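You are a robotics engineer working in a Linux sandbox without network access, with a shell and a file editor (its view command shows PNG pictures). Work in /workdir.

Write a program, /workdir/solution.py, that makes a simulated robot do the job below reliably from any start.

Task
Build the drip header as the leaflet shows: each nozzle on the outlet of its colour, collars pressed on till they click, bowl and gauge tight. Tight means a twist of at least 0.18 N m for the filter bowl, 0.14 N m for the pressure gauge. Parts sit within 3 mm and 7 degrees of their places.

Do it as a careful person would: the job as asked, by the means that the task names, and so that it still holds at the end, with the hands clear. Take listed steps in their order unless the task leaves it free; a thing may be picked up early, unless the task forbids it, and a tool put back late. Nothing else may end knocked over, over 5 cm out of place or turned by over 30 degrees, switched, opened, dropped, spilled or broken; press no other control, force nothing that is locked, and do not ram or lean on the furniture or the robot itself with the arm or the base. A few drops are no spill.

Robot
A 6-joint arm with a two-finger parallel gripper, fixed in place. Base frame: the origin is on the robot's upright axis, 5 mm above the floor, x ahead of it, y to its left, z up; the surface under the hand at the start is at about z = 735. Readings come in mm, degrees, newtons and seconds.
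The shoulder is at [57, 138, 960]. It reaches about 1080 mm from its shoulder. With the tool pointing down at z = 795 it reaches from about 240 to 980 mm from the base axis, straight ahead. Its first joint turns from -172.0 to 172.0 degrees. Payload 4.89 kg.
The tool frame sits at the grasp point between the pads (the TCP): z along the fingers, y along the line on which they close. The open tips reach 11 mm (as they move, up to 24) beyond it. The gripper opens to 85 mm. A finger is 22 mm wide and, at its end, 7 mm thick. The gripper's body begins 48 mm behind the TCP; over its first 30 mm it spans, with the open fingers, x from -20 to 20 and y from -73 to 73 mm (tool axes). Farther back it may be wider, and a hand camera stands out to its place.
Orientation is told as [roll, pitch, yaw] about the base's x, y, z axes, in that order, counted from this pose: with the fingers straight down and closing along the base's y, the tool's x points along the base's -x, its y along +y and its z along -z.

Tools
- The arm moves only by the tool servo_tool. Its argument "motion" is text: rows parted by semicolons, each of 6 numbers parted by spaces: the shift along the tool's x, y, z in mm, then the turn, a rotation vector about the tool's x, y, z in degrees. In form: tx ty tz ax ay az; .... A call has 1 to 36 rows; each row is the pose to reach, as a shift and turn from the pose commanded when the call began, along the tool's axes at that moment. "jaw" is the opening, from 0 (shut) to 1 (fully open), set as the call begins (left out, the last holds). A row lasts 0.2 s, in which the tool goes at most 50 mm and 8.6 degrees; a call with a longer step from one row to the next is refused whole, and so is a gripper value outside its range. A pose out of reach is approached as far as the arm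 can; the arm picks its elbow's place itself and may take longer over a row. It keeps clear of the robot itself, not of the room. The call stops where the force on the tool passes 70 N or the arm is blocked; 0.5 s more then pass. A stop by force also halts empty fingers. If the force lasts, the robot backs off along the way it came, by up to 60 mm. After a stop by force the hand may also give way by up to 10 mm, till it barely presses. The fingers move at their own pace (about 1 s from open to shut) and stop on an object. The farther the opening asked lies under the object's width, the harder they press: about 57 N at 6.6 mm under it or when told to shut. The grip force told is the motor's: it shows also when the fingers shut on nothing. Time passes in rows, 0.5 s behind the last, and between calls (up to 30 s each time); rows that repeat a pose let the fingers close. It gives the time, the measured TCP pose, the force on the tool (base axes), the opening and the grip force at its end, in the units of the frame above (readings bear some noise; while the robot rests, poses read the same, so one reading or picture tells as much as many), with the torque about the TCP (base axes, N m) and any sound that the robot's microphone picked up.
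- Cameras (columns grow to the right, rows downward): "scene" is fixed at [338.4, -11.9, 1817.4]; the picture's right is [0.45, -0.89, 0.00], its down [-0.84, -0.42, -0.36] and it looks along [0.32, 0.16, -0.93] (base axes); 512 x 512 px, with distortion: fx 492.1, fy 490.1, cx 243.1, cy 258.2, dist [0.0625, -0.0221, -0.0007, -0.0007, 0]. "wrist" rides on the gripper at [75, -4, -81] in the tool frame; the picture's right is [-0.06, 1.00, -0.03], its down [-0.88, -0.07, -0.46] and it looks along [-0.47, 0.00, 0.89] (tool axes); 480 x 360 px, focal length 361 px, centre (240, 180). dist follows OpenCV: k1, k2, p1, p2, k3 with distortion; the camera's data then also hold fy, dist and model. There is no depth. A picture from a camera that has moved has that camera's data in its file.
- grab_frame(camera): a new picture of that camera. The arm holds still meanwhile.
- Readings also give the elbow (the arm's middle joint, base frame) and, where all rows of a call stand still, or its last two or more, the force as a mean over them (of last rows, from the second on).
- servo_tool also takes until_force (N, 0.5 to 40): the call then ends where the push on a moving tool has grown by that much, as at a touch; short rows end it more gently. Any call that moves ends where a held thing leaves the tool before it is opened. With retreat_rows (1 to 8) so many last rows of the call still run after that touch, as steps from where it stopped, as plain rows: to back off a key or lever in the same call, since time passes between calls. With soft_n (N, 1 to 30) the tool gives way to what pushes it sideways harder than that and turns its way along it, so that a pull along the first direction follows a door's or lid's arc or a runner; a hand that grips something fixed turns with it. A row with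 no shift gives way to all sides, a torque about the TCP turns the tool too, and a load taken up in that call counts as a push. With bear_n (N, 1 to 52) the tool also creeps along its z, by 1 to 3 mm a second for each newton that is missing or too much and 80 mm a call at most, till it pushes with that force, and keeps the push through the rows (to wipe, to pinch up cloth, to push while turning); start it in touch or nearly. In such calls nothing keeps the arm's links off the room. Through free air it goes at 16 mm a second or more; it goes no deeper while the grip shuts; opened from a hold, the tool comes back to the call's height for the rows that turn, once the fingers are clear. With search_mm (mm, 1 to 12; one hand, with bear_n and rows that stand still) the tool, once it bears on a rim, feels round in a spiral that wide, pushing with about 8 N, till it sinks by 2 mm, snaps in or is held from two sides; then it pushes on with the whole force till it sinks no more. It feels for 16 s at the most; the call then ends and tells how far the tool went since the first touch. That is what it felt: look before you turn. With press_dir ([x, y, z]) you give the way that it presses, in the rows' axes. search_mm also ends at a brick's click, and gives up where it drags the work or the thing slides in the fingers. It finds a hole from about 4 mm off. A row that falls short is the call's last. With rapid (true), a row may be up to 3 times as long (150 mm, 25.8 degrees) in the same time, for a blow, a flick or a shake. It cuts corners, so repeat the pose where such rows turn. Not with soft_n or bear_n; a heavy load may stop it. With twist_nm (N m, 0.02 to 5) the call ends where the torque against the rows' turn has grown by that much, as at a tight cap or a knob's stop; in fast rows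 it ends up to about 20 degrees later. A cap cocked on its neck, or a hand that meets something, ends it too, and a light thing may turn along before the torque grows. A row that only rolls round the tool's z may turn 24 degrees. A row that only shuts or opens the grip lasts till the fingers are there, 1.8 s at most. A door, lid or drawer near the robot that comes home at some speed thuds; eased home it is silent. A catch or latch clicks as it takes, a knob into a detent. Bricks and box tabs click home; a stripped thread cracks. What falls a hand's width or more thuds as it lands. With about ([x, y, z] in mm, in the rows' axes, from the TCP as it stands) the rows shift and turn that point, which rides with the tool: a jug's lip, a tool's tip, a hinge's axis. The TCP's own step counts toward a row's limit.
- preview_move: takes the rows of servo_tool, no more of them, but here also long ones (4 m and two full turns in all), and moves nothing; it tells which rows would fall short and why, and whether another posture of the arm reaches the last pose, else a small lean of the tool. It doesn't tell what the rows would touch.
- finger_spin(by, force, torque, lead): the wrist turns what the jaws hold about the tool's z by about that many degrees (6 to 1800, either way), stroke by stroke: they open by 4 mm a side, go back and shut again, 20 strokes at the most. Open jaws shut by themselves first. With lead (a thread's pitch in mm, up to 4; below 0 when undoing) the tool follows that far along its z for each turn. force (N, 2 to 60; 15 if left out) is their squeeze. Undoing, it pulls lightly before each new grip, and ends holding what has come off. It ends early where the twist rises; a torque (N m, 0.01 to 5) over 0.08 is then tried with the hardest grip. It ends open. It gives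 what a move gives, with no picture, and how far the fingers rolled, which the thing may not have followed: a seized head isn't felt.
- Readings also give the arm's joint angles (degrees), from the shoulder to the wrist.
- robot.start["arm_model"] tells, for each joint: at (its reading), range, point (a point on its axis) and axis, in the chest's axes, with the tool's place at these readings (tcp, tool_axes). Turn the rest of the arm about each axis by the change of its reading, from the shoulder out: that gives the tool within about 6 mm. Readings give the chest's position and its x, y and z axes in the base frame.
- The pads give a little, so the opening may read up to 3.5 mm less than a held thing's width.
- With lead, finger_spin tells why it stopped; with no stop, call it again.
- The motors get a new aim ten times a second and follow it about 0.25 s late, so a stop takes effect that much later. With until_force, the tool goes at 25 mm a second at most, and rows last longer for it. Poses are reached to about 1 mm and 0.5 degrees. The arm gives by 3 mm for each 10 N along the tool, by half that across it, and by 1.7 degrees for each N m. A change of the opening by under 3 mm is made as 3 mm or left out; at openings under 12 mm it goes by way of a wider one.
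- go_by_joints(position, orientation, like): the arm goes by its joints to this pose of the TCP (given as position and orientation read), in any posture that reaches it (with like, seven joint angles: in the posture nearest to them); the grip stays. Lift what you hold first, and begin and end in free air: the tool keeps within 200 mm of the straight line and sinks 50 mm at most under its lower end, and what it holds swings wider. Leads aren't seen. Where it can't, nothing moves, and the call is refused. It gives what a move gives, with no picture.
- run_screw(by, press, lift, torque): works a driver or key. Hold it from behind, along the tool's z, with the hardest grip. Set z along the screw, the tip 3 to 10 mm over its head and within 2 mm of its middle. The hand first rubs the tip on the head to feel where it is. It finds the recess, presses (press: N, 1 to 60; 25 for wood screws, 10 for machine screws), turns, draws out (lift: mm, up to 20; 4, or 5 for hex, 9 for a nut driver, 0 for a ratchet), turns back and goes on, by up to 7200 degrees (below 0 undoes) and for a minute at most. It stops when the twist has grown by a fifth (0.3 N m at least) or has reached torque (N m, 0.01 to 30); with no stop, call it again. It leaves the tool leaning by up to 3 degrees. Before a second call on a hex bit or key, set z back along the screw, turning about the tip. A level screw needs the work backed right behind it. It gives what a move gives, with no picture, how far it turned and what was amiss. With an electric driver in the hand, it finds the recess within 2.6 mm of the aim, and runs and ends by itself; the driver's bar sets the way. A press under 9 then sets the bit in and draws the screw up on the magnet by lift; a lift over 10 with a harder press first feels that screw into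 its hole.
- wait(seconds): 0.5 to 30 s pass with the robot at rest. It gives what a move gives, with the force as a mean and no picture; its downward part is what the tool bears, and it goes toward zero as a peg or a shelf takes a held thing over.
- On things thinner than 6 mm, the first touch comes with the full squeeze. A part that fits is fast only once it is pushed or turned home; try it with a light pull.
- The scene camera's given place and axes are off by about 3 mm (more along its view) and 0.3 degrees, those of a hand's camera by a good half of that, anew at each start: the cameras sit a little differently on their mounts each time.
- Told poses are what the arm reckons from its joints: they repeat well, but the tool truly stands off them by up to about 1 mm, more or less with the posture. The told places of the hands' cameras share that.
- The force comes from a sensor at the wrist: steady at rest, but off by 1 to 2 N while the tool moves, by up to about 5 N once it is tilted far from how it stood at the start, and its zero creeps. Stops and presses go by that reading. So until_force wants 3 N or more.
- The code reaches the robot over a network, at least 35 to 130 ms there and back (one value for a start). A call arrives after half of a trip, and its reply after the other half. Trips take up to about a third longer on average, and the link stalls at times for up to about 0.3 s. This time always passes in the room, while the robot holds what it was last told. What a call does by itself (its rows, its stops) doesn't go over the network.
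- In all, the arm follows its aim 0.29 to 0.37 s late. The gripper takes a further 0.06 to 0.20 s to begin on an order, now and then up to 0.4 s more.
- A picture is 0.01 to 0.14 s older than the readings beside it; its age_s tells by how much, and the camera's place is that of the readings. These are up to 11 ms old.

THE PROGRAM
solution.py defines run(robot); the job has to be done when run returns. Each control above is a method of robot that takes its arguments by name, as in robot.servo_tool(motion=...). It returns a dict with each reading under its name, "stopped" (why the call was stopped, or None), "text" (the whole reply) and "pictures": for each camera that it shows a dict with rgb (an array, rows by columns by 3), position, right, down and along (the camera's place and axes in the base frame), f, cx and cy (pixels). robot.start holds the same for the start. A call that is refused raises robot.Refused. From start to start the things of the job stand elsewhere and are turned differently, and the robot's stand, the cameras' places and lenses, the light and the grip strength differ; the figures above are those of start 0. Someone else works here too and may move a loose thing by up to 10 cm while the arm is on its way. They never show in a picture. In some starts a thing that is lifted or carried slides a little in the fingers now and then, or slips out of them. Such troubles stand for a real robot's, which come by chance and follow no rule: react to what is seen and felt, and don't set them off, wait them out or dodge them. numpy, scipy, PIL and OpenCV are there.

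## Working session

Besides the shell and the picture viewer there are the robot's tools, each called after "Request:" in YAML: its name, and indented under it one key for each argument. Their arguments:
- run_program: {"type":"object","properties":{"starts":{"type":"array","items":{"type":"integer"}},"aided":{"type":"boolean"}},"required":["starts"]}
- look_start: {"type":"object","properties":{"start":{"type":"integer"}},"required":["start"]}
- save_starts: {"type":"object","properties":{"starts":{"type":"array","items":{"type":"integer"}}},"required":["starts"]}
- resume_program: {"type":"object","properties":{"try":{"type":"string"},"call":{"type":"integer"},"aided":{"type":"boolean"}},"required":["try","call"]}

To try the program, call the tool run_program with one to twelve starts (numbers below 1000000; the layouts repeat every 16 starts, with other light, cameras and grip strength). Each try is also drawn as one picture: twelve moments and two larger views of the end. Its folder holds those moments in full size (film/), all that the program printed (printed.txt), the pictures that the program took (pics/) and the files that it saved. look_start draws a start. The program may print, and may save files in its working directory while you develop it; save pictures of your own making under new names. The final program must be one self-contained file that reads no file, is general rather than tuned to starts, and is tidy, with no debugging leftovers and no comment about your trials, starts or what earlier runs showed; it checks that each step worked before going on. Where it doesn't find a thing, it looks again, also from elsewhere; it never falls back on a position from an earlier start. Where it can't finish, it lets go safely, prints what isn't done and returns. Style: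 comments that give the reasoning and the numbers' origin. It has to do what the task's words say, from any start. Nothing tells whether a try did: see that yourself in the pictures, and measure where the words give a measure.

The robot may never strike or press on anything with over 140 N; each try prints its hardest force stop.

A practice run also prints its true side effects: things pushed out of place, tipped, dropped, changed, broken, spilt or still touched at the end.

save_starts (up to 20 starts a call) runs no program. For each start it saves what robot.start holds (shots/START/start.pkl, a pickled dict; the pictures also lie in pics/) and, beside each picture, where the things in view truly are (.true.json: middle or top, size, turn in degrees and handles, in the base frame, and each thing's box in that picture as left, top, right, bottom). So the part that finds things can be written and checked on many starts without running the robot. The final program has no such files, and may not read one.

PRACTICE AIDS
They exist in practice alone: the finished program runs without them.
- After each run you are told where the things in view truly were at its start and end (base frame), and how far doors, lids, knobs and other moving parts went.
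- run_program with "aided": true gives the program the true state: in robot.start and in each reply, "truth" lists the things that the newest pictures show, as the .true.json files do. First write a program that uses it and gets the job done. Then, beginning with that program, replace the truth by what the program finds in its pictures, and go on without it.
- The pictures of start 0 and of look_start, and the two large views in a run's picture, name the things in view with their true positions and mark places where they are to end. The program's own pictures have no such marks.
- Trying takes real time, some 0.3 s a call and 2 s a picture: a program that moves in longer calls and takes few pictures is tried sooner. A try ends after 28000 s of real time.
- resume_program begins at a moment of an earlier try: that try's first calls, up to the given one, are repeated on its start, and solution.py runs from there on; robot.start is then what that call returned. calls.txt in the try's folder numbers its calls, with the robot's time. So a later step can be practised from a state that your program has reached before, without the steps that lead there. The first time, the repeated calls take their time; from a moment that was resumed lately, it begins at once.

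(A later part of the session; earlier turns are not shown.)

```bash
cd /workdir; cat > tab.py <<'E'
import json,pickle,sys,numpy as np
for i in map(int,sys.argv[1:]):
    T={}
    for c in ('scene','wrist'):
        for t in json.load(open(f'shots/{i}/pics/000_{c}.true.json'))['things']:
            T[(t['name'],tuple(t['centre']))]=t
    d=pickle.load(open(f'shots/{i}/start.pkl','rb'))
    h=[t for t in T.values() if 'header' in t['name']]
    if not h:
        print('---',i,'no header',[(t['name'],t['centre'],t['tilt']) for t in T.values() if t['tilt']]); continue
    h=h[0]
    print('---',i,d['position'],d['orientation'],'hdr',h['centre'],h['size'],h['yaw'],h['foot_top_z'], 'n',len(T))
    a=np.radians(h['yaw']);R=np.array([[np.cos(a),np.sin(a)],[-np.sin(a),np.cos(a)]])
    print('base at',(R@(-np.array(h['centre'][:2]))).round())
    s=[]
    for k,t in sorted(T.items()):
        if 'header' in t['name']: continue
        p=R@(np.array(t['centre'][:2])-h['centre'][:2])
        s.append(f"{t['name'].split()[0][:3]}{t['name'].split()[-1][:3]}({p[0]:.0f},{p[1]:.0f},{t['centre'][2]-h['foot_top_z'][0]:.0f};r{np.hypot(*t['centre'][:2]):.0f})"+(f"T{t['tilt']}" if t['tilt'] else ''))
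    print(' '.join(s))
E
python3 tab.py $(seq 0 15)
```

```text
--- 0 [619.4, 146.1, 1061.3] [0.0, 0.1, -0.1] hdr [674.0, 135.0, 788.0] [435.0, 85.0, 91.0] -55.0 [743.0, 834.0] n 16
base at [-276. -630.]
blunoz(-311,54,26;r685) filbow(-298,-10,26;r620)T97 filcar(275,138,32;r945) grenoz(294,-108,17;r772) loccol(128,94,14;r828) loccol(250,99,14;r899) loccol(431,14,14;r956) loccol(410,128,14;r1022) messtr(-412,24,16;r667) messtr(-244,-36,16;r595) messtr(-230,56,16;r687) messtr(-361,168,0;r802)T90 pregau(-452,122,7;r772) rednoz(320,-119,2;r785)T100 yelnoz(202,-111,17;r705)
--- 1 no header [('yellow drip nozzle', [578.0, -129.0, 759.0], 100)]
--- 2 no header [('blue drip nozzle', [1010.0, -161.0, 755.0], 100), ('filter bowl', [479.0, 568.0, 779.0], 97), ('pressure gauge', [330.0, 546.0, 763.0], 53), ('locking collar', [912.0, -176.0, 763.0], 23)]
--- 3 [464.7, 197.2, 1060.9] [0.0, 0.0, 0.0] hdr [499.0, 431.0, 799.0] [393.0, 77.0, 82.0] -32.0 [758.0, 840.0] n 16
base at [-195. -630.]
blunoz(431,205,1;r1043)T100 filbow(-313,41,24;r682)T97 filcar(-273,-30,29;r605) grenoz(268,-98,1;r706)T100 loccol(164,100,13;r813) loccol(272,133,13;r894) loccol(355,143,13;r949) loccol(459,37,8;r934)T18 messtr(-418,-15,15;r654) messtr(-407,23,15;r686) messtr(-287,145,15;r781) messtr(-220,41,15;r672) pregau(-247,138,14;r770) rednoz(184,-119,15;r636) yelnoz(336,-36,24;r797)
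--- 4 no header [('filter cartridge', [315.0, 376.0, 745.0], 90), ('filter bowl', [332.0, 469.0, 766.0], 97), ('pressure gauge', [493.0, 558.0, 753.0], 90), ('locking collar', [913.0, 243.0, 750.0], 24), ('locking collar', [992.0, 25.0, 748.0], 15)]
--- 5 [560.5, 4.5, 1018.2] [0.0, 0.0, 0.0] hdr [590.0, 273.0, 788.0] [428.0, 84.0, 89.0] -43.0 [743.0, 832.0] n 16
base at [-245. -602.]
blunoz(293,19,25;r822) filbow(-331,169,22;r775)T105 filcar(-323,-37,31;r570) grenoz(416,-50,25;r861) loccol(193,89,13;r819) loccol(320,119,13;r916) loccol(417,32,13;r917) loccol(423,118,13;r983) messtr(-448,-21,7;r615) messtr(-413,6,16;r631) messtr(-250,-60,7;r542) messtr(-384,158,7;r773) pregau(-206,95,15;r698) rednoz(161,-153,16;r605) yelnoz(170,-103,16;r649)
--- 6 no header [('filter bowl', [356.0, 496.0, 768.0], 106)]
--- 7 [435.7, 331.8, 1099.2] [0.0, -0.1, 0.0] hdr [538.0, 243.0, 780.0] [378.0, 74.0, 79.0] -42.0 [741.0, 820.0] n 16
base at [-237. -541.]
blunoz(264,41,22;r768) filbow(-296,127,23;r671)T97 filcar(-253,-96,3;r445)T90 grenoz(424,86,22;r911) loccol(106,122,12;r746) loccol(354,74,12;r852) loccol(303,139,12;r868) loccol(425,161,7;r965)T18 messtr(-234,9,14;r549) messtr(-223,115,14;r656) messtr(-164,69,14;r614) pregau(-231,49,13;r590) rednoz(165,-116,14;r585) yelnoz(334,-130,14;r703)
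--- 8 [517.6, 214.6, 1024.7] [0.0, 0.0, 0.0] hdr [443.0, 362.0, 794.0] [398.0, 78.0, 83.0] -48.0 [753.0, 836.0] n 16
base at [ -27. -571.]
blunoz(500,150,1;r894)T100 filbow(-299,40,24;r669)T97 filcar(289,25,29;r675) grenoz(356,12,23;r698) loccol(152,136,12;r730) loccol(226,156,9;r770)T25 loccol(387,95,12;r785) loccol(463,29,8;r775)T20 messtr(-406,-7,14;r680) messtr(-233,-71,-1;r541)T90 messtr(-333,174,-1;r806)T90 messtr(-264,130,14;r740) pregau(-213,88,14;r685) rednoz(247,-47,23;r592) yelnoz(-90,75,23;r649)
--- 9 [583.5, -21.7, 1050.8] [0.0, 0.0, 0.0] hdr [540.0, 225.0, 781.0] [393.0, 77.0, 82.0] -46.0 [741.0, 822.0] n 16
base at [-213. -545.]
blunoz(462,-14,14;r859) filbow(-418,101,19;r677)T88 filcar(-497,-54,20;r567) grenoz(157,-106,14;r574) loccol(149,155,7;r788)T20 loccol(219,111,12;r785) loccol(331,21,12;r785) loccol(263,135,12;r830) messtr(-445,14,5;r605) messtr(-363,-43,14;r523) messtr(-302,15,14;r567) messtr(-251,155,5;r700) pregau(-44,90,14;r657) rednoz(279,-127,14;r645) yelnoz(282,7,23;r741)
--- 10 no header [('mesh strainer', [581.0, 456.0, 746.0], 90), ('locking collar', [1002.0, -38.0, 755.0], 18)]
--- 11 [468.8, -149.6, 1049.9] [0.0, 0.0, 0.0] hdr [645.0, 132.0, 789.0] [441.0, 86.0, 92.0] -57.0 [743.0, 835.0] n 16
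base at [-241. -613.]
blunoz(-328,62,26;r680) filbow(-448,25,21;r670)T89 filcar(375,-45,32;r837) grenoz(210,-84,17;r695) loccol(116,98,13;r795) loccol(450,-48,10;r892)T18 loccol(301,141,13;r928) loccol(432,125,13;r998) messtr(-417,116,16;r750) messtr(-333,115,16;r734) messtr(-233,67,16;r680) messtr(-325,172,0;r789)T90 pregau(-138,83,15;r703) rednoz(309,-109,17;r746) yelnoz(333,48,26;r874)
--- 12 [527.7, 188.7, 1023.0] [0.0, 0.0, -0.1] hdr [558.0, 237.0, 795.0] [411.0, 81.0, 86.0] -39.0 [752.0, 838.0] n 16
base at [-284. -535.]
blunoz(464,130,16;r1001) filbow(-346,-40,23;r499)T102 filcar(-454,21,22;r582) grenoz(187,-102,16;r640) loccol(1,97,13;r694) loccol(238,57,13;r790) loccol(295,111,13;r868) loccol(459,46,4;r944) messtr(-440,-58,6;r502) messtr(-449,137,6;r692) messtr(-390,74,15;r619) messtr(-221,41,15;r580) pregau(-252,151,9;r687)T52 rednoz(238,-167,16;r639) yelnoz(348,-121,16;r756)
--- 13 no header [('blue drip nozzle', [963.0, 332.0, 747.0], 100), ('filter bowl', [325.0, 680.0, 770.0], 97), ('locking collar', [855.0, 80.0, 754.0], 19)]
--- 14 [288.6, 425.6, 1032.4] [-0.1, 0.0, 0.2] hdr [569.0, 287.0, 793.0] [438.0, 86.0, 91.0] -33.0 [747.0, 838.0] n 16
base at [-321. -551.]
blunoz(398,-93,17;r852) filbow(-370,122,25;r674)T100 filcar(-414,-62,24;r497) grenoz(246,5,26;r794) loccol(6,158,9;r780)T17 loccol(212,125,14;r860) loccol(420,-15,14;r914) loccol(409,124,14;r993) messtr(-291,-39,16;r513) messtr(-248,113,16;r668) messtr(-196,82,16;r645) messtr(-73,73,16;r671) pregau(-406,-11,16;r547) rednoz(298,11,26;r836) yelnoz(328,-108,17;r785)
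--- 15 [542.6, -86.8, 1068.2] [0.0, 0.0, 0.0] hdr [678.0, 170.0, 803.0] [429.0, 84.0, 89.0] -59.0 [758.0, 848.0] n 16
base at [-203. -669.]
blunoz(487,-75,2;r911)T100 filbow(-270,-38,21;r634)T90 filcar(-353,125,32;r807) grenoz(217,-107,17;r702) loccol(34,116,14;r820) loccol(388,-21,14;r877) loccol(280,123,14;r928) loccol(465,133,5;r1043) messtr(-365,-57,7;r632) messtr(-433,154,7;r855) messtr(-299,132,16;r806) messtr(-247,117,16;r787) pregau(-418,71,16;r770) rednoz(248,-35,26;r778) yelnoz(328,-143,17;r747)
```

```bash
cd /workdir; cat > lib0.py <<'E'
import numpy as np, cv2, pickle, time
from scipy.spatial.transform import Rotation as Rot
R0=np.diag([-1.,1,-1])
def rpy2R(o): return Rot.from_euler('xyz',o,degrees=True).as_matrix()@R0
def R2rpy(R): return Rot.from_matrix(R@R0).as_euler('xyz',degrees=True)
def rot(ax,deg):
    ax=np.array(ax,float); return Rot.from_rotvec(ax/np.linalg.norm(ax)*np.radians(deg)).as_matrix()
class Arm:
    def __init__(s,robot):
        s.r=robot; s.take(robot.start); s.n=0
    def take(s,d):
        s.d=d; s.p=np.array(d['position'],float); s.R=rpy2R(d['orientation']); return d
    def rows(s,p,R,step=45,ang=8):
        dp=s.R.T@(np.array(p)-s.p); rv=Rot.from_matrix(s.R.T@R).as_rotvec(degrees=True)
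        n=int(max(1,np.ceil(np.linalg.norm(dp)/step),np.ceil(np.linalg.norm(rv)/ang)))
        return [np.r_[dp,rv]*(i+1)/n for i in range(n)]
    def servo(s,rows,**k):
        return s.take(s.r.servo_tool(motion='; '.join(' '.join('%.2f'%v for v in r) for r in rows),**k))
    def move(s,p,R=None,step=45,ang=8,**k):
        if R is None: R=s.R
        rows=s.rows(p,R,step,ang)
        while len(rows)>36:
            s.servo(rows[:36],**k); rows=s.rows(p,R,step,ang)
        return s.servo(rows,**k)
    def pic(s,name=None,cam='wrist'):
        d=s.r.grab_frame(camera=cam); pc=d['pictures'][cam]
        if name:
            pickle.dump({k:v for k,v in d.items()},open(name+'.pkl','wb'))
        return pc
    def look(s,target,dist,az,el):
        """camera at distance dist from target; az = heading of view, el = angle from straight down"""
        R=rot([0,0,1],az)@rot([0,1,0],-(el-28))@R0
        al=R@np.array([-0.47,0,0.883]); c=np.array(target)-al*dist
        return c-R@np.array([75,-4,-81]),R
E
cat > e1.py <<'E'
def run(robot):
    a=Arm(robot)
    print(robot.start.keys())
    H=np.array([674,135,743.]); yaw=-55
    Rh=rot([0,0,1],yaw)
    def hp(x,y,z): return H+Rh@np.array([x,y,z])
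    d=a.move(a.p+[0,0,30]); print(d['text'],d.keys(),d['pictures'].keys() if d.get('pictures') else None)
    p,R=a.look(hp(0,330,150),450,35,55); print(p,R2rpy(R)); d=a.move(p,R); print(d['text']); a.pic('l0')
    print(a.pic('s0','scene').keys())
    p,R=a.look(hp(0,0,30),420,35,10); print(p,R2rpy(R)); d=a.move(p,R); print(d['text']); a.pic('h0')
    p,R=a.look(hp(-110,0,50),230,35,45); print(p,R2rpy(R)); d=a.move(p,R); print(d['text']); a.pic('h1')
    p,R=a.look(hp(90,0,50),230,35,45); print(p,R2rpy(R)); d=a.move(p,R); print(d['text']); a.pic('h2')
    p,R=a.look(hp(-300,10,20),230,35,30); print(p,R2rpy(R)); d=a.move(p,R); print(d['text']); a.pic('h3')
    p,R=a.look(hp(-420,130,10),220,35,50); print(p,R2rpy(R)); d=a.move(p,R); print(d['text']); a.pic('h4')
    a.move(a.p+[0,0,150])
    p,R=a.look(hp(300,-110,20),220,0,40); print(p,R2rpy(R)); d=a.move(p+[0,0,100],R);d=a.move(p,R); print(d['text']); a.pic('h5')
    p,R=a.look(hp(260,110,20),220,0,40); print(p,R2rpy(R)); d=a.move(p,R); print(d['text']); a.pic('h6')
E
cat lib0.py e1.py > solution.py
```

```text
(no output)
```

Request:
run_program:
  starts: [0]
  aided: true

```text
start 0: the program ran to its end; ended at 22 s after 20 calls; force stops 0; side effects: none; picture: runs/003_start0/film.png
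truly, at the start (base frame, mm): filter cartridge middle [945.0, -11.0, 775.0], turned -12.0 degrees; mesh strainer middle [457.0, 486.0, 759.0], turned 162.0 degrees; red drip nozzle middle [760.0, -196.0, 745.0], turned 122.0 degrees; mesh strainer middle [588.0, 356.0, 759.0], turned 27.0 degrees; yellow drip nozzle middle [699.0, -94.0, 760.0], turned -57.0 degrees; mesh strainer middle [505.0, 314.0, 759.0], turned 107.0 degrees; blue drip nozzle middle [540.0, 421.0, 769.0], turned -2.0 degrees; mesh strainer middle [605.0, 527.0, 743.0], turned -53.0 degrees; green drip nozzle middle [754.0, -168.0, 760.0], turned -126.0 degrees; filter bowl middle [495.0, 374.0, 769.0], turned 1.0 degrees; pressure gauge middle [515.0, 575.0, 750.0], turned -135.0 degrees; locking collar middle [824.0, 84.0, 757.0], turned 140.0 degrees; locking collar middle [933.0, -210.0, 757.0], turned 34.0 degrees; locking collar middle [1014.0, -128.0, 757.0], turned 43.0 degrees; locking collar middle [899.0, -13.0, 757.0], turned 174.0 degrees; drip header pipe middle [674.0, 135.0, 788.0], turned -55.0 degrees
truly, at the end (base frame, mm): filter cartridge middle [945.0, -11.0, 775.0], turned -12.0 degrees; mesh strainer middle [457.0, 486.0, 759.0], turned 162.0 degrees; mesh strainer middle [588.0, 356.0, 759.0], turned 27.0 degrees; mesh strainer middle [505.0, 314.0, 759.0], turned 107.0 degrees; blue drip nozzle middle [540.0, 421.0, 769.0], turned -2.0 degrees; mesh strainer middle [605.0, 527.0, 743.0], turned -53.0 degrees; filter bowl middle [495.0, 374.0, 769.0], turned 1.0 degrees; pressure gauge middle [515.0, 575.0, 750.0], turned -135.0 degrees; locking collar middle [824.0, 84.0, 757.0], turned 140.0 degrees; locking collar middle [933.0, -210.0, 757.0], turned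 34.0 degrees; locking collar middle [1014.0, -128.0, 757.0], turned 43.0 degrees; locking collar middle [899.0, -13.0, 757.0], turned 174.0 degrees; drip header board middle [717.0, 160.0, 739.0], turned -55.0 degrees; drip header pipe middle [674.0, 135.0, 788.0], turned -55.0 degrees; drip header leaflet middle [905.0, 398.0, 867.0], turned -42.0 degrees
.9]
chest axes: [[1.0, 0.0, 0.0], [0.0, 1.0, 0.0], [0.0, 0.0, 1.0]]
[668.15821673  25.92292469 900.07774423] [  0. -17.  35.]
time: 8.6
position: [668.7, 25.4, 899.9]
orientation: [0.0, -17.2, 35.0]
force: [0.2, 0.4, 0.5]
torque: [-0.06, 0.07, -0.02]
finger_gap: 85.1
gripper_force: 0.0
joint angles: [-15.7, 18.5, 0.0, 111.4, 140.9, 76.8, -49.5]
elbow: [192.1, -30.0, 1362.8]
joints allow a turn about the tool's z of: [220.0, -120.0]
chest position: [0.1, -0.1, 959.9]
chest axes: [[1.0, -0.0001, -0.0001], [0.0001, 1.0, 0.0], [0.0001, 0.0, 1.0]]
[477.23656001 368.34023106 883.86045273] [ 3.18055468e-15 -2.00000000e+00  3.50000000e+01]
time: 11.2
position: [475.2, 368.2, 883.0]
orientation: [-0.2, -1.8, 35.2]
force: [-0.1, 0.0, 0.0]
torque: [0.02, -0.01, -0.01]
finger_gap: 85.1
gripper_force: 0.1
joint angles: [27.6, 17.1, 0.0, 111.5, 130.4, 90.0, -7.7]
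elbow: [166.9, 63.9, 1365.8]
joints allow a turn about the tool's z of: [180.0, -160.0]
chest position: [-0.1, -0.0, 959.9]
chest axes: [[1.0, 0.0001, 0.0001], [-0.0001, 1.0, 0.0001], [-0.0001, -0.0001, 1.0]]
[480.96849147 517.44630825 847.37401612] [  0. -22.  35.]
time: 12.7
position: [481.1, 517.6, 847.9]
orientation: [0.1, -21.8, 35.1]
force: [-0.2, 0.3, 1.1]
torque: [-0.05, 0.04, -0.02]
finger_gap: 85.1
gripper_force: 0.1
joint angles: [39.9, 29.9, 0.0, 108.4, 160.1, 91.7, 4.5]
elbow: [218.0, 141.1, 1328.1]
joints allow a turn about the tool's z of: [170.0, -180.0]
chest position: [-0.0, -0.0, 959.9]
chest axes: [[1.0, 0.0001, 0.0], [-0.0001, 1.0, 0.0], [0.0, 0.0, 1.0]]
[ 704.63873607 -169.83902129  867.88030524] [  0. -12.   0.]
time: 19.7
position: [705.5, -169.9, 868.2]
orientation: [-0.1, -12.0, 0.1]
force: [-0.4, 0.2, 1.2]
torque: [-0.02, -0.01, -0.01]
finger_gap: 85.1
gripper_force: 0.0
joint angles: [-28.4, 28.3, 0.0, 100.8, 139.7, 84.3, -28.0]
elbow: [241.0, -90.0, 1334.0]
joints allow a turn about the tool's z of: [200.0, -140.0]
chest position: [-0.0, -0.0, 959.9]
chest axes: [[1.0, 0.0, 0.0], [0.0, 1.0, 0.0], [0.0, 0.0, 1.0]]
[861.90912836 -10.88612352 867.88030524] [  0. -12.   0.]
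time: 21.6
position: [862.3, -11.4, 868.5]
orientation: [0.1, -12.1, -0.5]
force: [-1.2, 0.7, 0.2]
torque: [-0.09, -0.16, -0.04]
finger_gap: 85.1
gripper_force: 0.0
joint angles: [-11.2, 43.9, 0.0, 73.8, 129.5, 87.7, -10.4]
elbow: [350.0, -50.0, 1266.0]
joints allow a turn about the tool's z of: [180.0, -160.0]
chest position: [-0.0, -0.0, 959.9]
chest axes: [[1.0, 0.0001, 0.0], [-0.0001, 1.0, 0.0], [0.0, 0.0, 1.0]]
```

```bash
cd /workdir; ls runs/003_start0 runs/003_start0/pics; head -30 runs/003_start0/printed.txt; cat runs/003_start0/calls.txt | head; cat > mont.py <<'E'
import sys,cv2,numpy as np,pickle
# usage: mont.py out cols scale files...
out,cols,sc=sys.argv[1],int(sys.argv[2]),float(sys.argv[3])
ims=[]
for f in sys.argv[4:]:
    if f.endswith('.pkl'):
        d=pickle.load(open(f,'rb')); d=d.get('pictures',{'x':d}); im=list(d.values())[0]['rgb'][:,:,::-1].copy()
    else: im=cv2.imread(f)
    im=cv2.resize(im,None,fx=sc,fy=sc,interpolation=cv2.INTER_CUBIC if sc>1 else cv2.INTER_AREA)
    cv2.putText(im,f.split('/')[-1][:24],(3,14),0,0.45,(255,0,255),1)
    ims.append(im)
h=max(i.shape[0] for i in ims);w=max(i.shape[1] for i in ims)
rows=-(-len(ims)//cols);M=np.zeros((rows*h,cols*w,3),np.uint8)
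for k,i in enumerate(ims): M[k//cols*h:k//cols*h+i.shape[0],k%cols*w:k%cols*w+i.shape[1]]=i
cv2.imwrite(out,M)
E
python3 mont.py v/a.png 1 3 runs/003_start0/l0.pkl;  python3 mont.py v/b.png 2 2 runs/003_start0/h[1-6].pkl
```

```text
runs/003_start0:
calls.txt
film
film.png
h0.pkl
h1.pkl
h2.pkl
h3.pkl
h4.pkl
h5.pkl
h6.pkl
l0.pkl
pics
printed.txt
s0.pkl
solution.py

runs/003_start0/pics:
000_scene.json
000_scene.png
000_wrist.json
000_wrist.png
003_wrist.json
003_wrist.png
004_scene.json
004_scene.png
006_wrist.json
006_wrist.png
008_wrist.json
008_wrist.png
011_wrist.json
011_wrist.png
013_wrist.json
013_wrist.png
015_wrist.json
015_wrist.png
021_wrist.json
021_wrist.png
023_wrist.json
023_wrist.png
dict_keys(['stopped', 'text', 'time', 'position', 'orientation', 'force', 'torque', 'finger_gap', 'gripper_force', 'joint angles', 'elbow', 'chest position', 'chest axes', 'truth', 'pictures', 'arm_model'])
time: 0.9
position: [619.5, 146.1, 1091.8]
orientation: [0.0, 0.0, -0.1]
force: [-0.4, 0.3, -0.2]
torque: [-0.02, -0.05, -0.01]
finger_gap: 85.1
gripper_force: 0.0
joint angles: [1.2, 9.9, 0.0, 86.7, 96.6, 90.0, 1.3]
elbow: [133.0, 9.1, 1379.0]
joints allow a turn about the tool's z of: [170.0, -170.0]
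chest position: [-0.0, -0.0, 959.9]
chest axes: [[1.0, 0.0, 0.0], [0.0, 1.0, 0.0], [0.0, 0.0, 1.0]] dict_keys(['stopped', 'text', 'time', 'position', 'orientation', 'force', 'torque', 'finger_gap', 'gripper_force', 'joint angles', 'elbow', "joints allow a turn about the tool's z of", 'chest position', 'chest axes', 'truth', 'pictures']) None
[ 724.75210876  175.42010749 1112.90021071] [ 3.18055468e-15 -2.70000000e+01  3.50000000e+01]
time: 2.9
position: [724.1, 175.5, 1112.4]
orientation: [-0.1, -26.6, 34.9]
force: [-0.9, 0.4, 0.7]
torque: [-0.06, -0.05, -0.07]
finger_gap: 85.1
gripper_force: 0.0
joint angles: [-2.0, 12.9, 0.0, 89.3, 124.1, 74.5, -33.9]
elbow: [155.0, 4.3, 1374.0]
joints allow a turn about the tool's z of: [210.0, -140.0]
chest position: [-0.0, -0.0, 959.9]
chest axes: [[1.0, 0.0, 0.0], [0.0, 1.0, 0.0], [0.0, 0.0, 1.0]]
dict_keys(['position', 'right', 'down', 'along', 'f', 'cx', 'cy', 'fy', 'dist', 'model', 'age_s', 'rgb'])
[ 649.72157708  122.88316361 1086.49692192] [-3.18055468e-15  1.80000000e+01  3.50000000e+01]
time: 5.1
position: [650.3, 123.1, 1086.4]
1 0.9 s servo_tool
2 2.9 s servo_tool
3 2.9 s grab_frame
4 2.9 s grab_frame
5 5.1 s servo_tool
6 5.1 s grab_frame
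7 6.8 s servo_tool
8 6.9 s grab_frame
9 8.6 s servo_tool
10 8.6 s grab_frame
```

View /workdir/v/a.png

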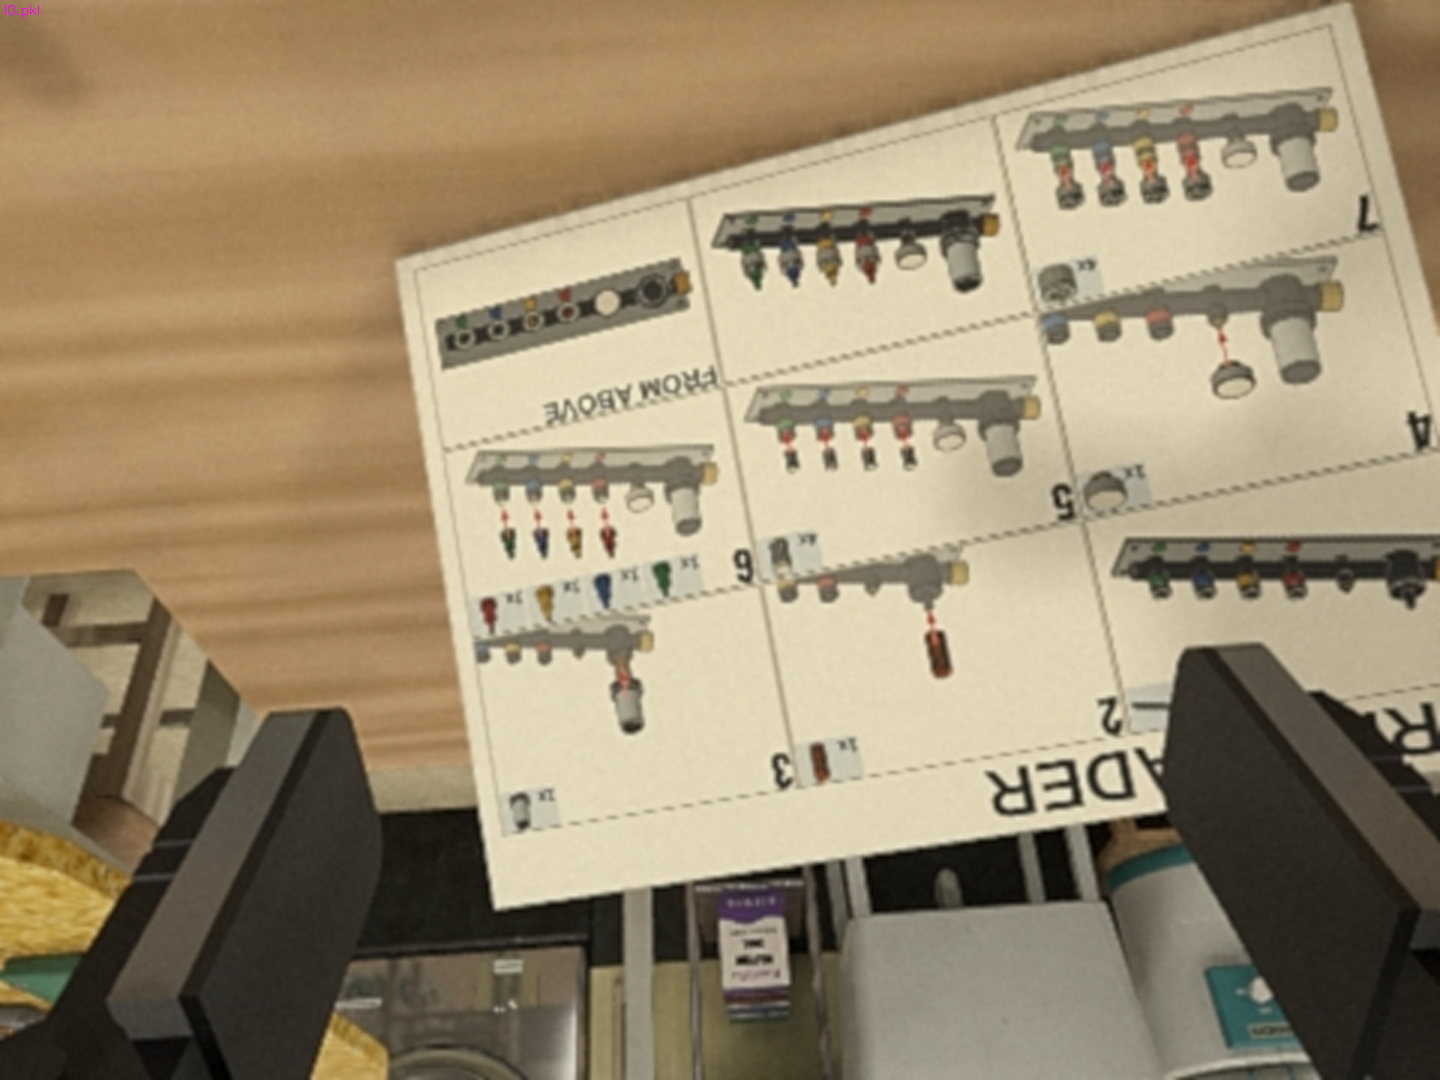

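View /workdir/v/b.png

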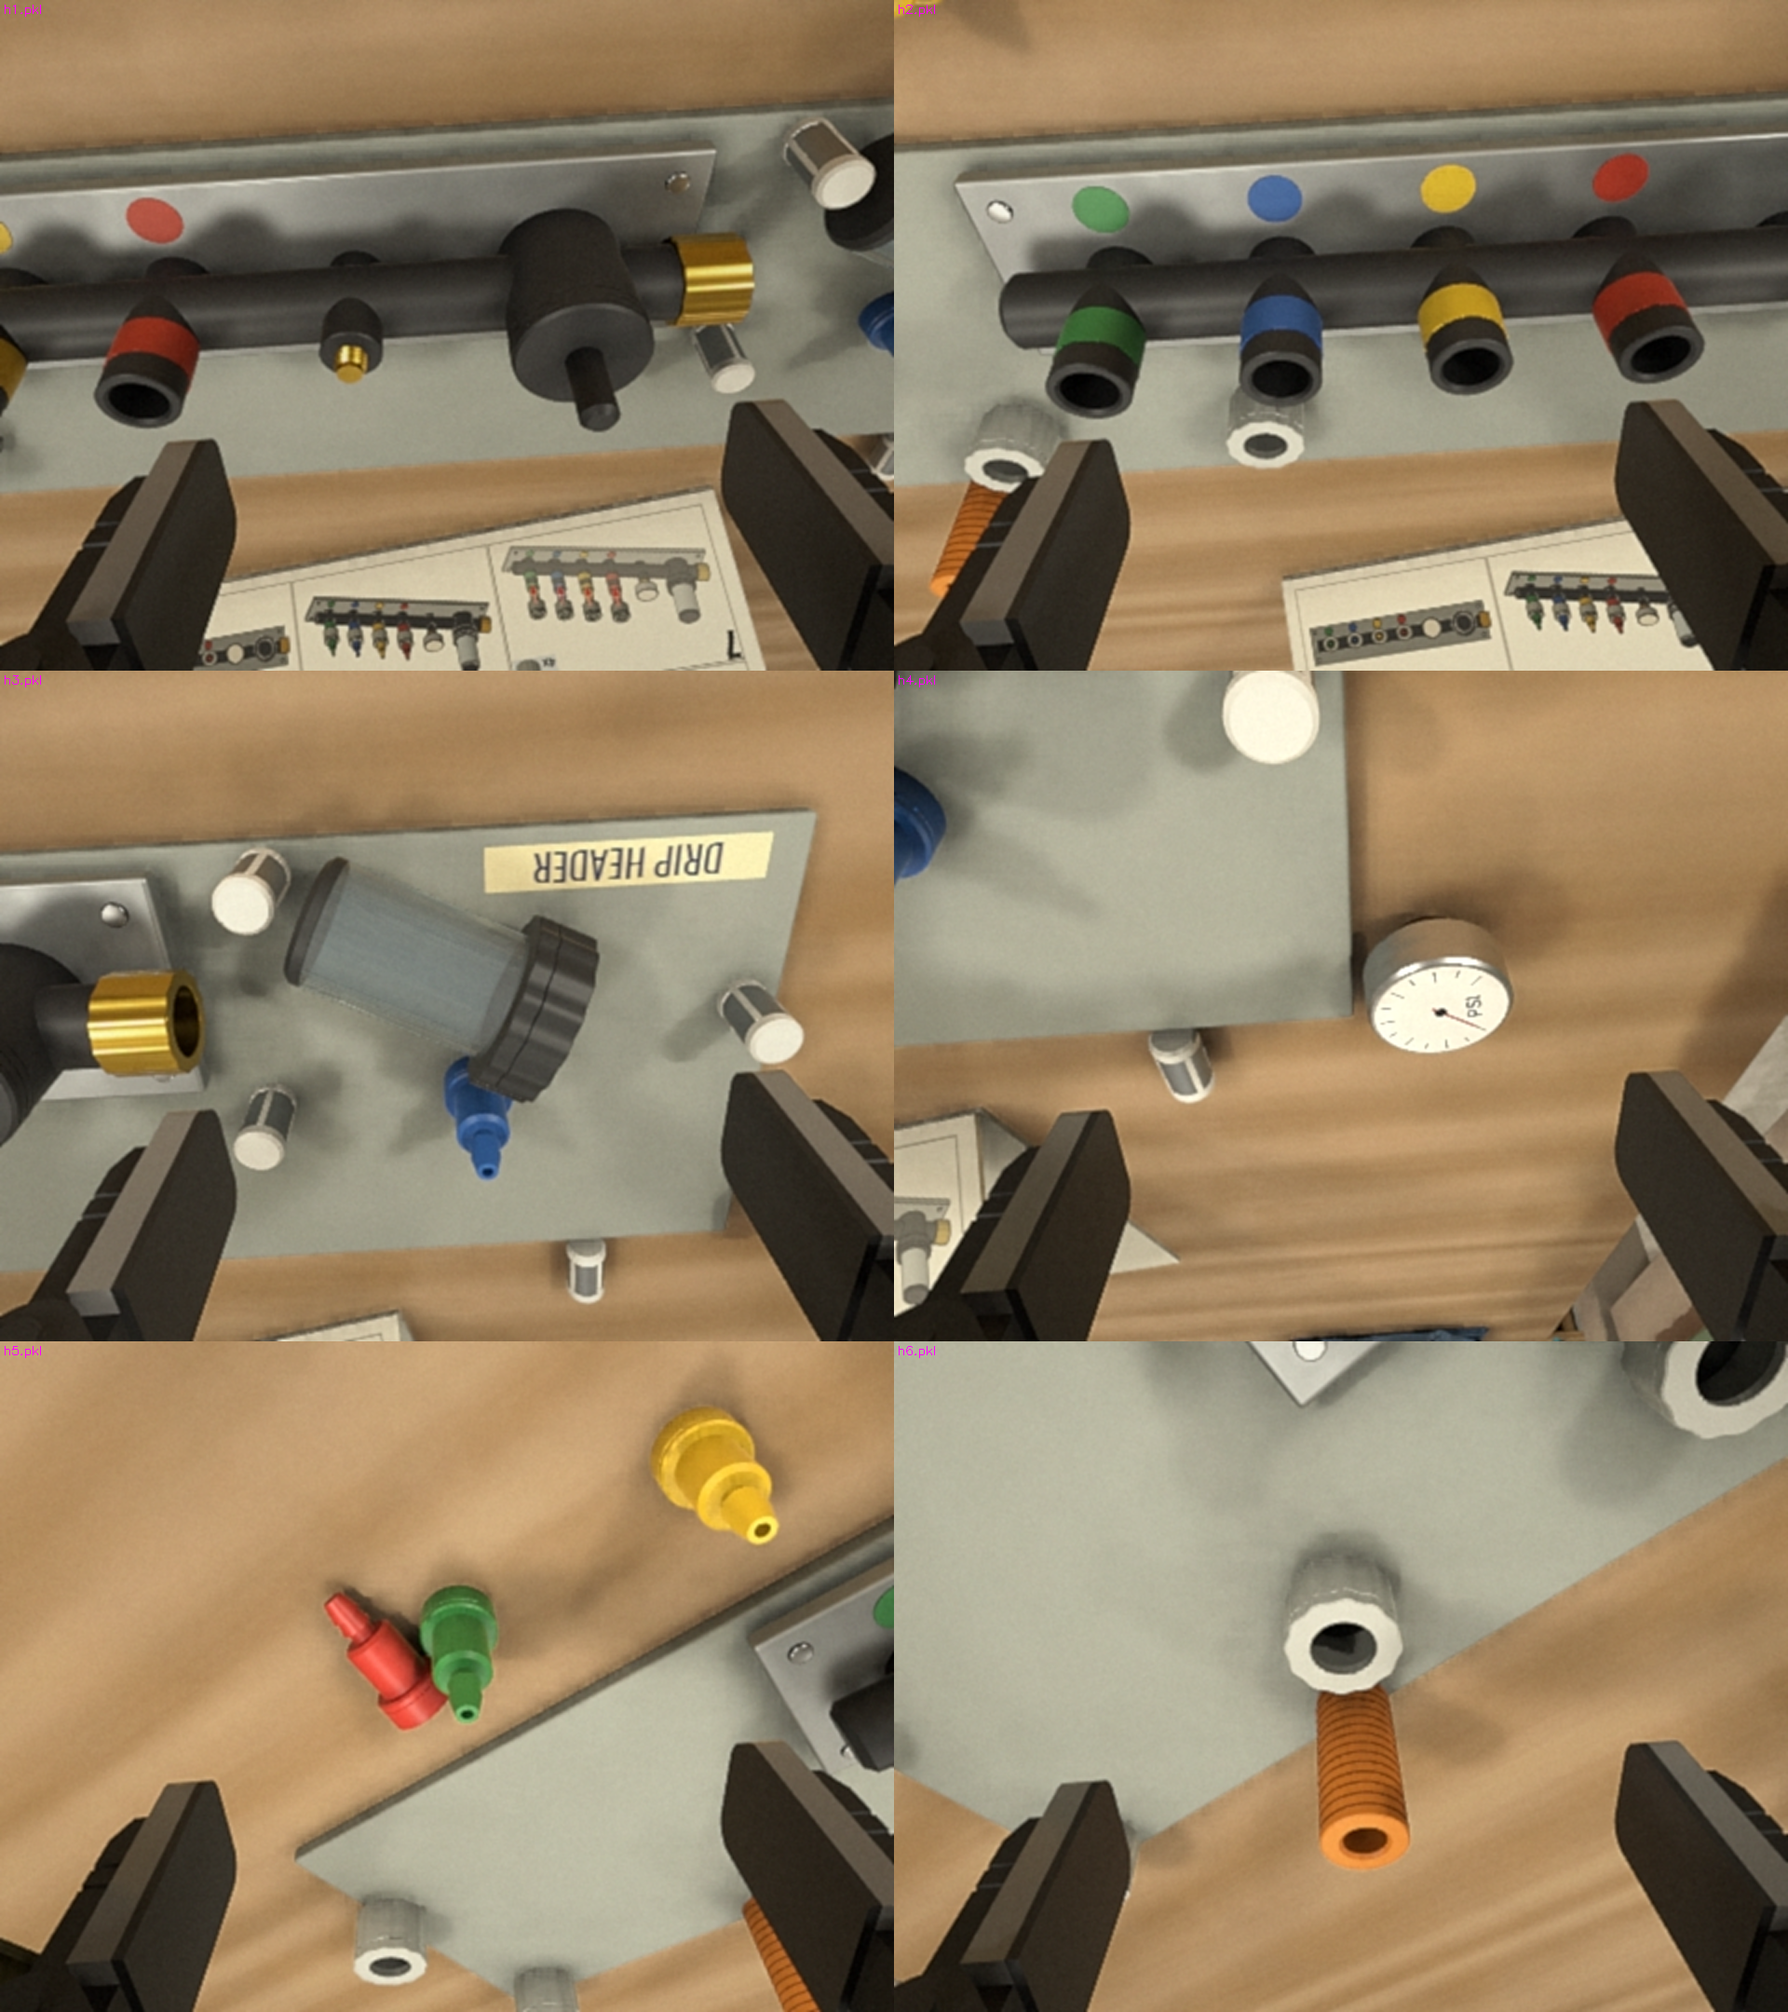

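View /workdir/runs/003_start0/film.png

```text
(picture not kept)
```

```bash
cd /workdir; cat > e2.py <<'E'
def run(robot):
    a=Arm(robot)
    H=np.array([674,135,743.]); yaw=-55
    Rh=rot([0,0,1],yaw)
    def hp(x,y,z): return H+Rh@np.array([x,y,z])
    def shot(n,t,dist,az,el,up=0):
        p,R=a.look(t,dist,az,el)
        if up:
            a.move([a.p[0],a.p[1],max(a.p[2],950)]); a.move([p[0],p[1],max(p[2],950)],R)
        d=a.move(p,R); a.servo([np.zeros(6)]*2); print(n,d['stopped'],(a.p-p).round(1),d['force']); a.pic(n)
    L=np.array([905,398,867.]); Rl=rot([0,0,1],-42)
    for i,(u,v) in enumerate([(-90,35),(90,35),(-90,-45),(90,-45)]):
        shot('l%d'%i,L+Rl@np.array([u,-40+v*0.4,v]),260,48,60)
    shot('a0',hp(-160,0,55),220,35,72,1)
    shot('a1',hp(-60,0,55),200,35,72)
    shot('a2',hp(100,0,55),220,35,72)
    shot('a3',np.array([699,-94,760.]),170,0,66,1)
    shot('a4',np.array([505,314,759.]),170,35,66,1)
    shot('a5',np.array([515,575,750.]),190,35,68,1)
    shot('a6',np.array([605,527,743.]),170,35,50,1)
    shot('a7',np.array([605,527,743.]),150,120,28,1)
    shot('a8',np.array([495,374,769.]),220,0,5,1)
    shot('a9',np.array([824,84,757.]),170,35,28,1)
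    shot('a10',np.array([945,-11,775.]),200,-30,55,1)
    shot('a11',np.array([760,-196,745.]),190,-30,5,1)
    shot('a12',np.array([760,-196,745.]),190,-60,50,1)
E
cat lib0.py e2.py > solution.py
```

```text
(no output)
```

Request:
run_program:
  starts: [0]
  aided: true

```text
start 0: the program ran to its end; ended at 88 s after 73 calls; force stops 0; side effects: none; picture: runs/004_start0/film.png
truly, at the start (base frame, mm): filter cartridge middle [945.0, -11.0, 775.0], turned -12.0 degrees; mesh strainer middle [457.0, 486.0, 759.0], turned 162.0 degrees; red drip nozzle middle [760.0, -196.0, 745.0], turned 122.0 degrees; mesh strainer middle [588.0, 356.0, 759.0], turned 27.0 degrees; yellow drip nozzle middle [699.0, -94.0, 760.0], turned -57.0 degrees; mesh strainer middle [505.0, 314.0, 759.0], turned 107.0 degrees; blue drip nozzle middle [540.0, 421.0, 769.0], turned -2.0 degrees; mesh strainer middle [605.0, 527.0, 743.0], turned -53.0 degrees; green drip nozzle middle [754.0, -168.0, 760.0], turned -126.0 degrees; filter bowl middle [495.0, 374.0, 769.0], turned 1.0 degrees; pressure gauge middle [515.0, 575.0, 750.0], turned -135.0 degrees; locking collar middle [824.0, 84.0, 757.0], turned 140.0 degrees; locking collar middle [933.0, -210.0, 757.0], turned 34.0 degrees; locking collar middle [1014.0, -128.0, 757.0], turned 43.0 degrees; locking collar middle [899.0, -13.0, 757.0], turned 174.0 degrees; drip header pipe middle [674.0, 135.0, 788.0], turned -55.0 degrees
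truly, at the end (base frame, mm): filter cartridge middle [945.0, -11.0, 775.0], turned -12.0 degrees; mesh strainer middle [457.0, 486.0, 759.0], turned 162.0 degrees; red drip nozzle middle [760.0, -196.0, 745.0], turned 122.0 degrees; mesh strainer middle [588.0, 356.0, 759.0], turned 27.0 degrees; mesh strainer middle [505.0, 314.0, 759.0], turned 107.0 degrees; blue drip nozzle middle [540.0, 421.0, 769.0], turned -2.0 degrees; mesh strainer middle [605.0, 527.0, 743.0], turned -53.0 degrees; green drip nozzle middle [754.0, -168.0, 760.0], turned -126.0 degrees; filter bowl middle [495.0, 374.0, 769.0], turned 1.0 degrees; pressure gauge middle [515.0, 575.0, 750.0], turned -135.0 degrees; locking collar middle [824.0, 84.0, 757.0], turned 140.0 degrees; locking collar middle [933.0, -210.0, 757.0], turned 34.0 degrees; locking collar middle [1014.0, -128.0, 757.0], turned 43.0 degrees; locking collar middle [899.0, -13.0, 757.0], turned 174.0 degrees; drip header pipe middle [674.0, 135.0, 788.0], turned -55.0 degrees; drip header board middle [717.0, 160.0, 739.0], turned -55.0 degrees
l0 None [-0.3 -0.   0.1] [0.0, 0.7, 1.1]
l1 None [-0.2  0.2  0.2] [-0.4, 0.1, 0.7]
l2 None [ 0.5  0.6 -0.4] [0.5, -0.1, 0.7]
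l3 None [-0.7 -1.   0.3] [-1.0, 0.8, 0.6]
a0 None [ 0.1  0.5 -0. ] [-0.8, 1.3, 1.8]
a1 None [-0.3 -0.8  0. ] [-0.5, 1.4, 1.7]
a2 None [ 0.2 -0.1  0.2] [-1.0, 0.7, 1.4]
a3 None [-0.4  0.7  0.1] [-1.5, 1.5, 2.4]
a4 None [ 0.4 -0.4  0.2] [-0.7, 0.6, 2.0]
a5 None [1.  0.3 0.1] [-0.6, 0.2, 1.8]
a6 None [ 0.8  0.5 -0.1] [-0.3, 0.4, 1.1]
a7 None [-0.4  0.2 -0.4] [-0.1, 0.2, -0.1]
a8 None [-0.1 -0.4  0.5] [0.1, -1.3, -1.1]
a9 None [ 0.6 -0.4  0.1] [0.4, 0.0, 0.0]
a10 None [-0.4 -0.2  0.2] [-1.3, 1.3, 1.4]
a11 None [ 0.2 -0.3  0.3] [0.6, -2.1, -0.7]
a12 None [-0.2 -0.   0.5] [-0.9, 0.7, 0.8]
```

```bash
cd /workdir; sed -i 's/im=cv2.resize(im,None/im=im[::-1,::-1].copy() if "FLIP" in __import__("os").environ else im\n    im=cv2.resize(im,None/' mont.py; FLIP=1 python3 mont.py v/a.png 2 1.6 runs/004_start0/l[0-3].pkl; FLIP=1 python3 mont.py v/b.png 4 1 runs/004_start0/a{0,1,2,3,4,5,6,7,8,9,10,11}.pkl
```

```text
(no output)
```

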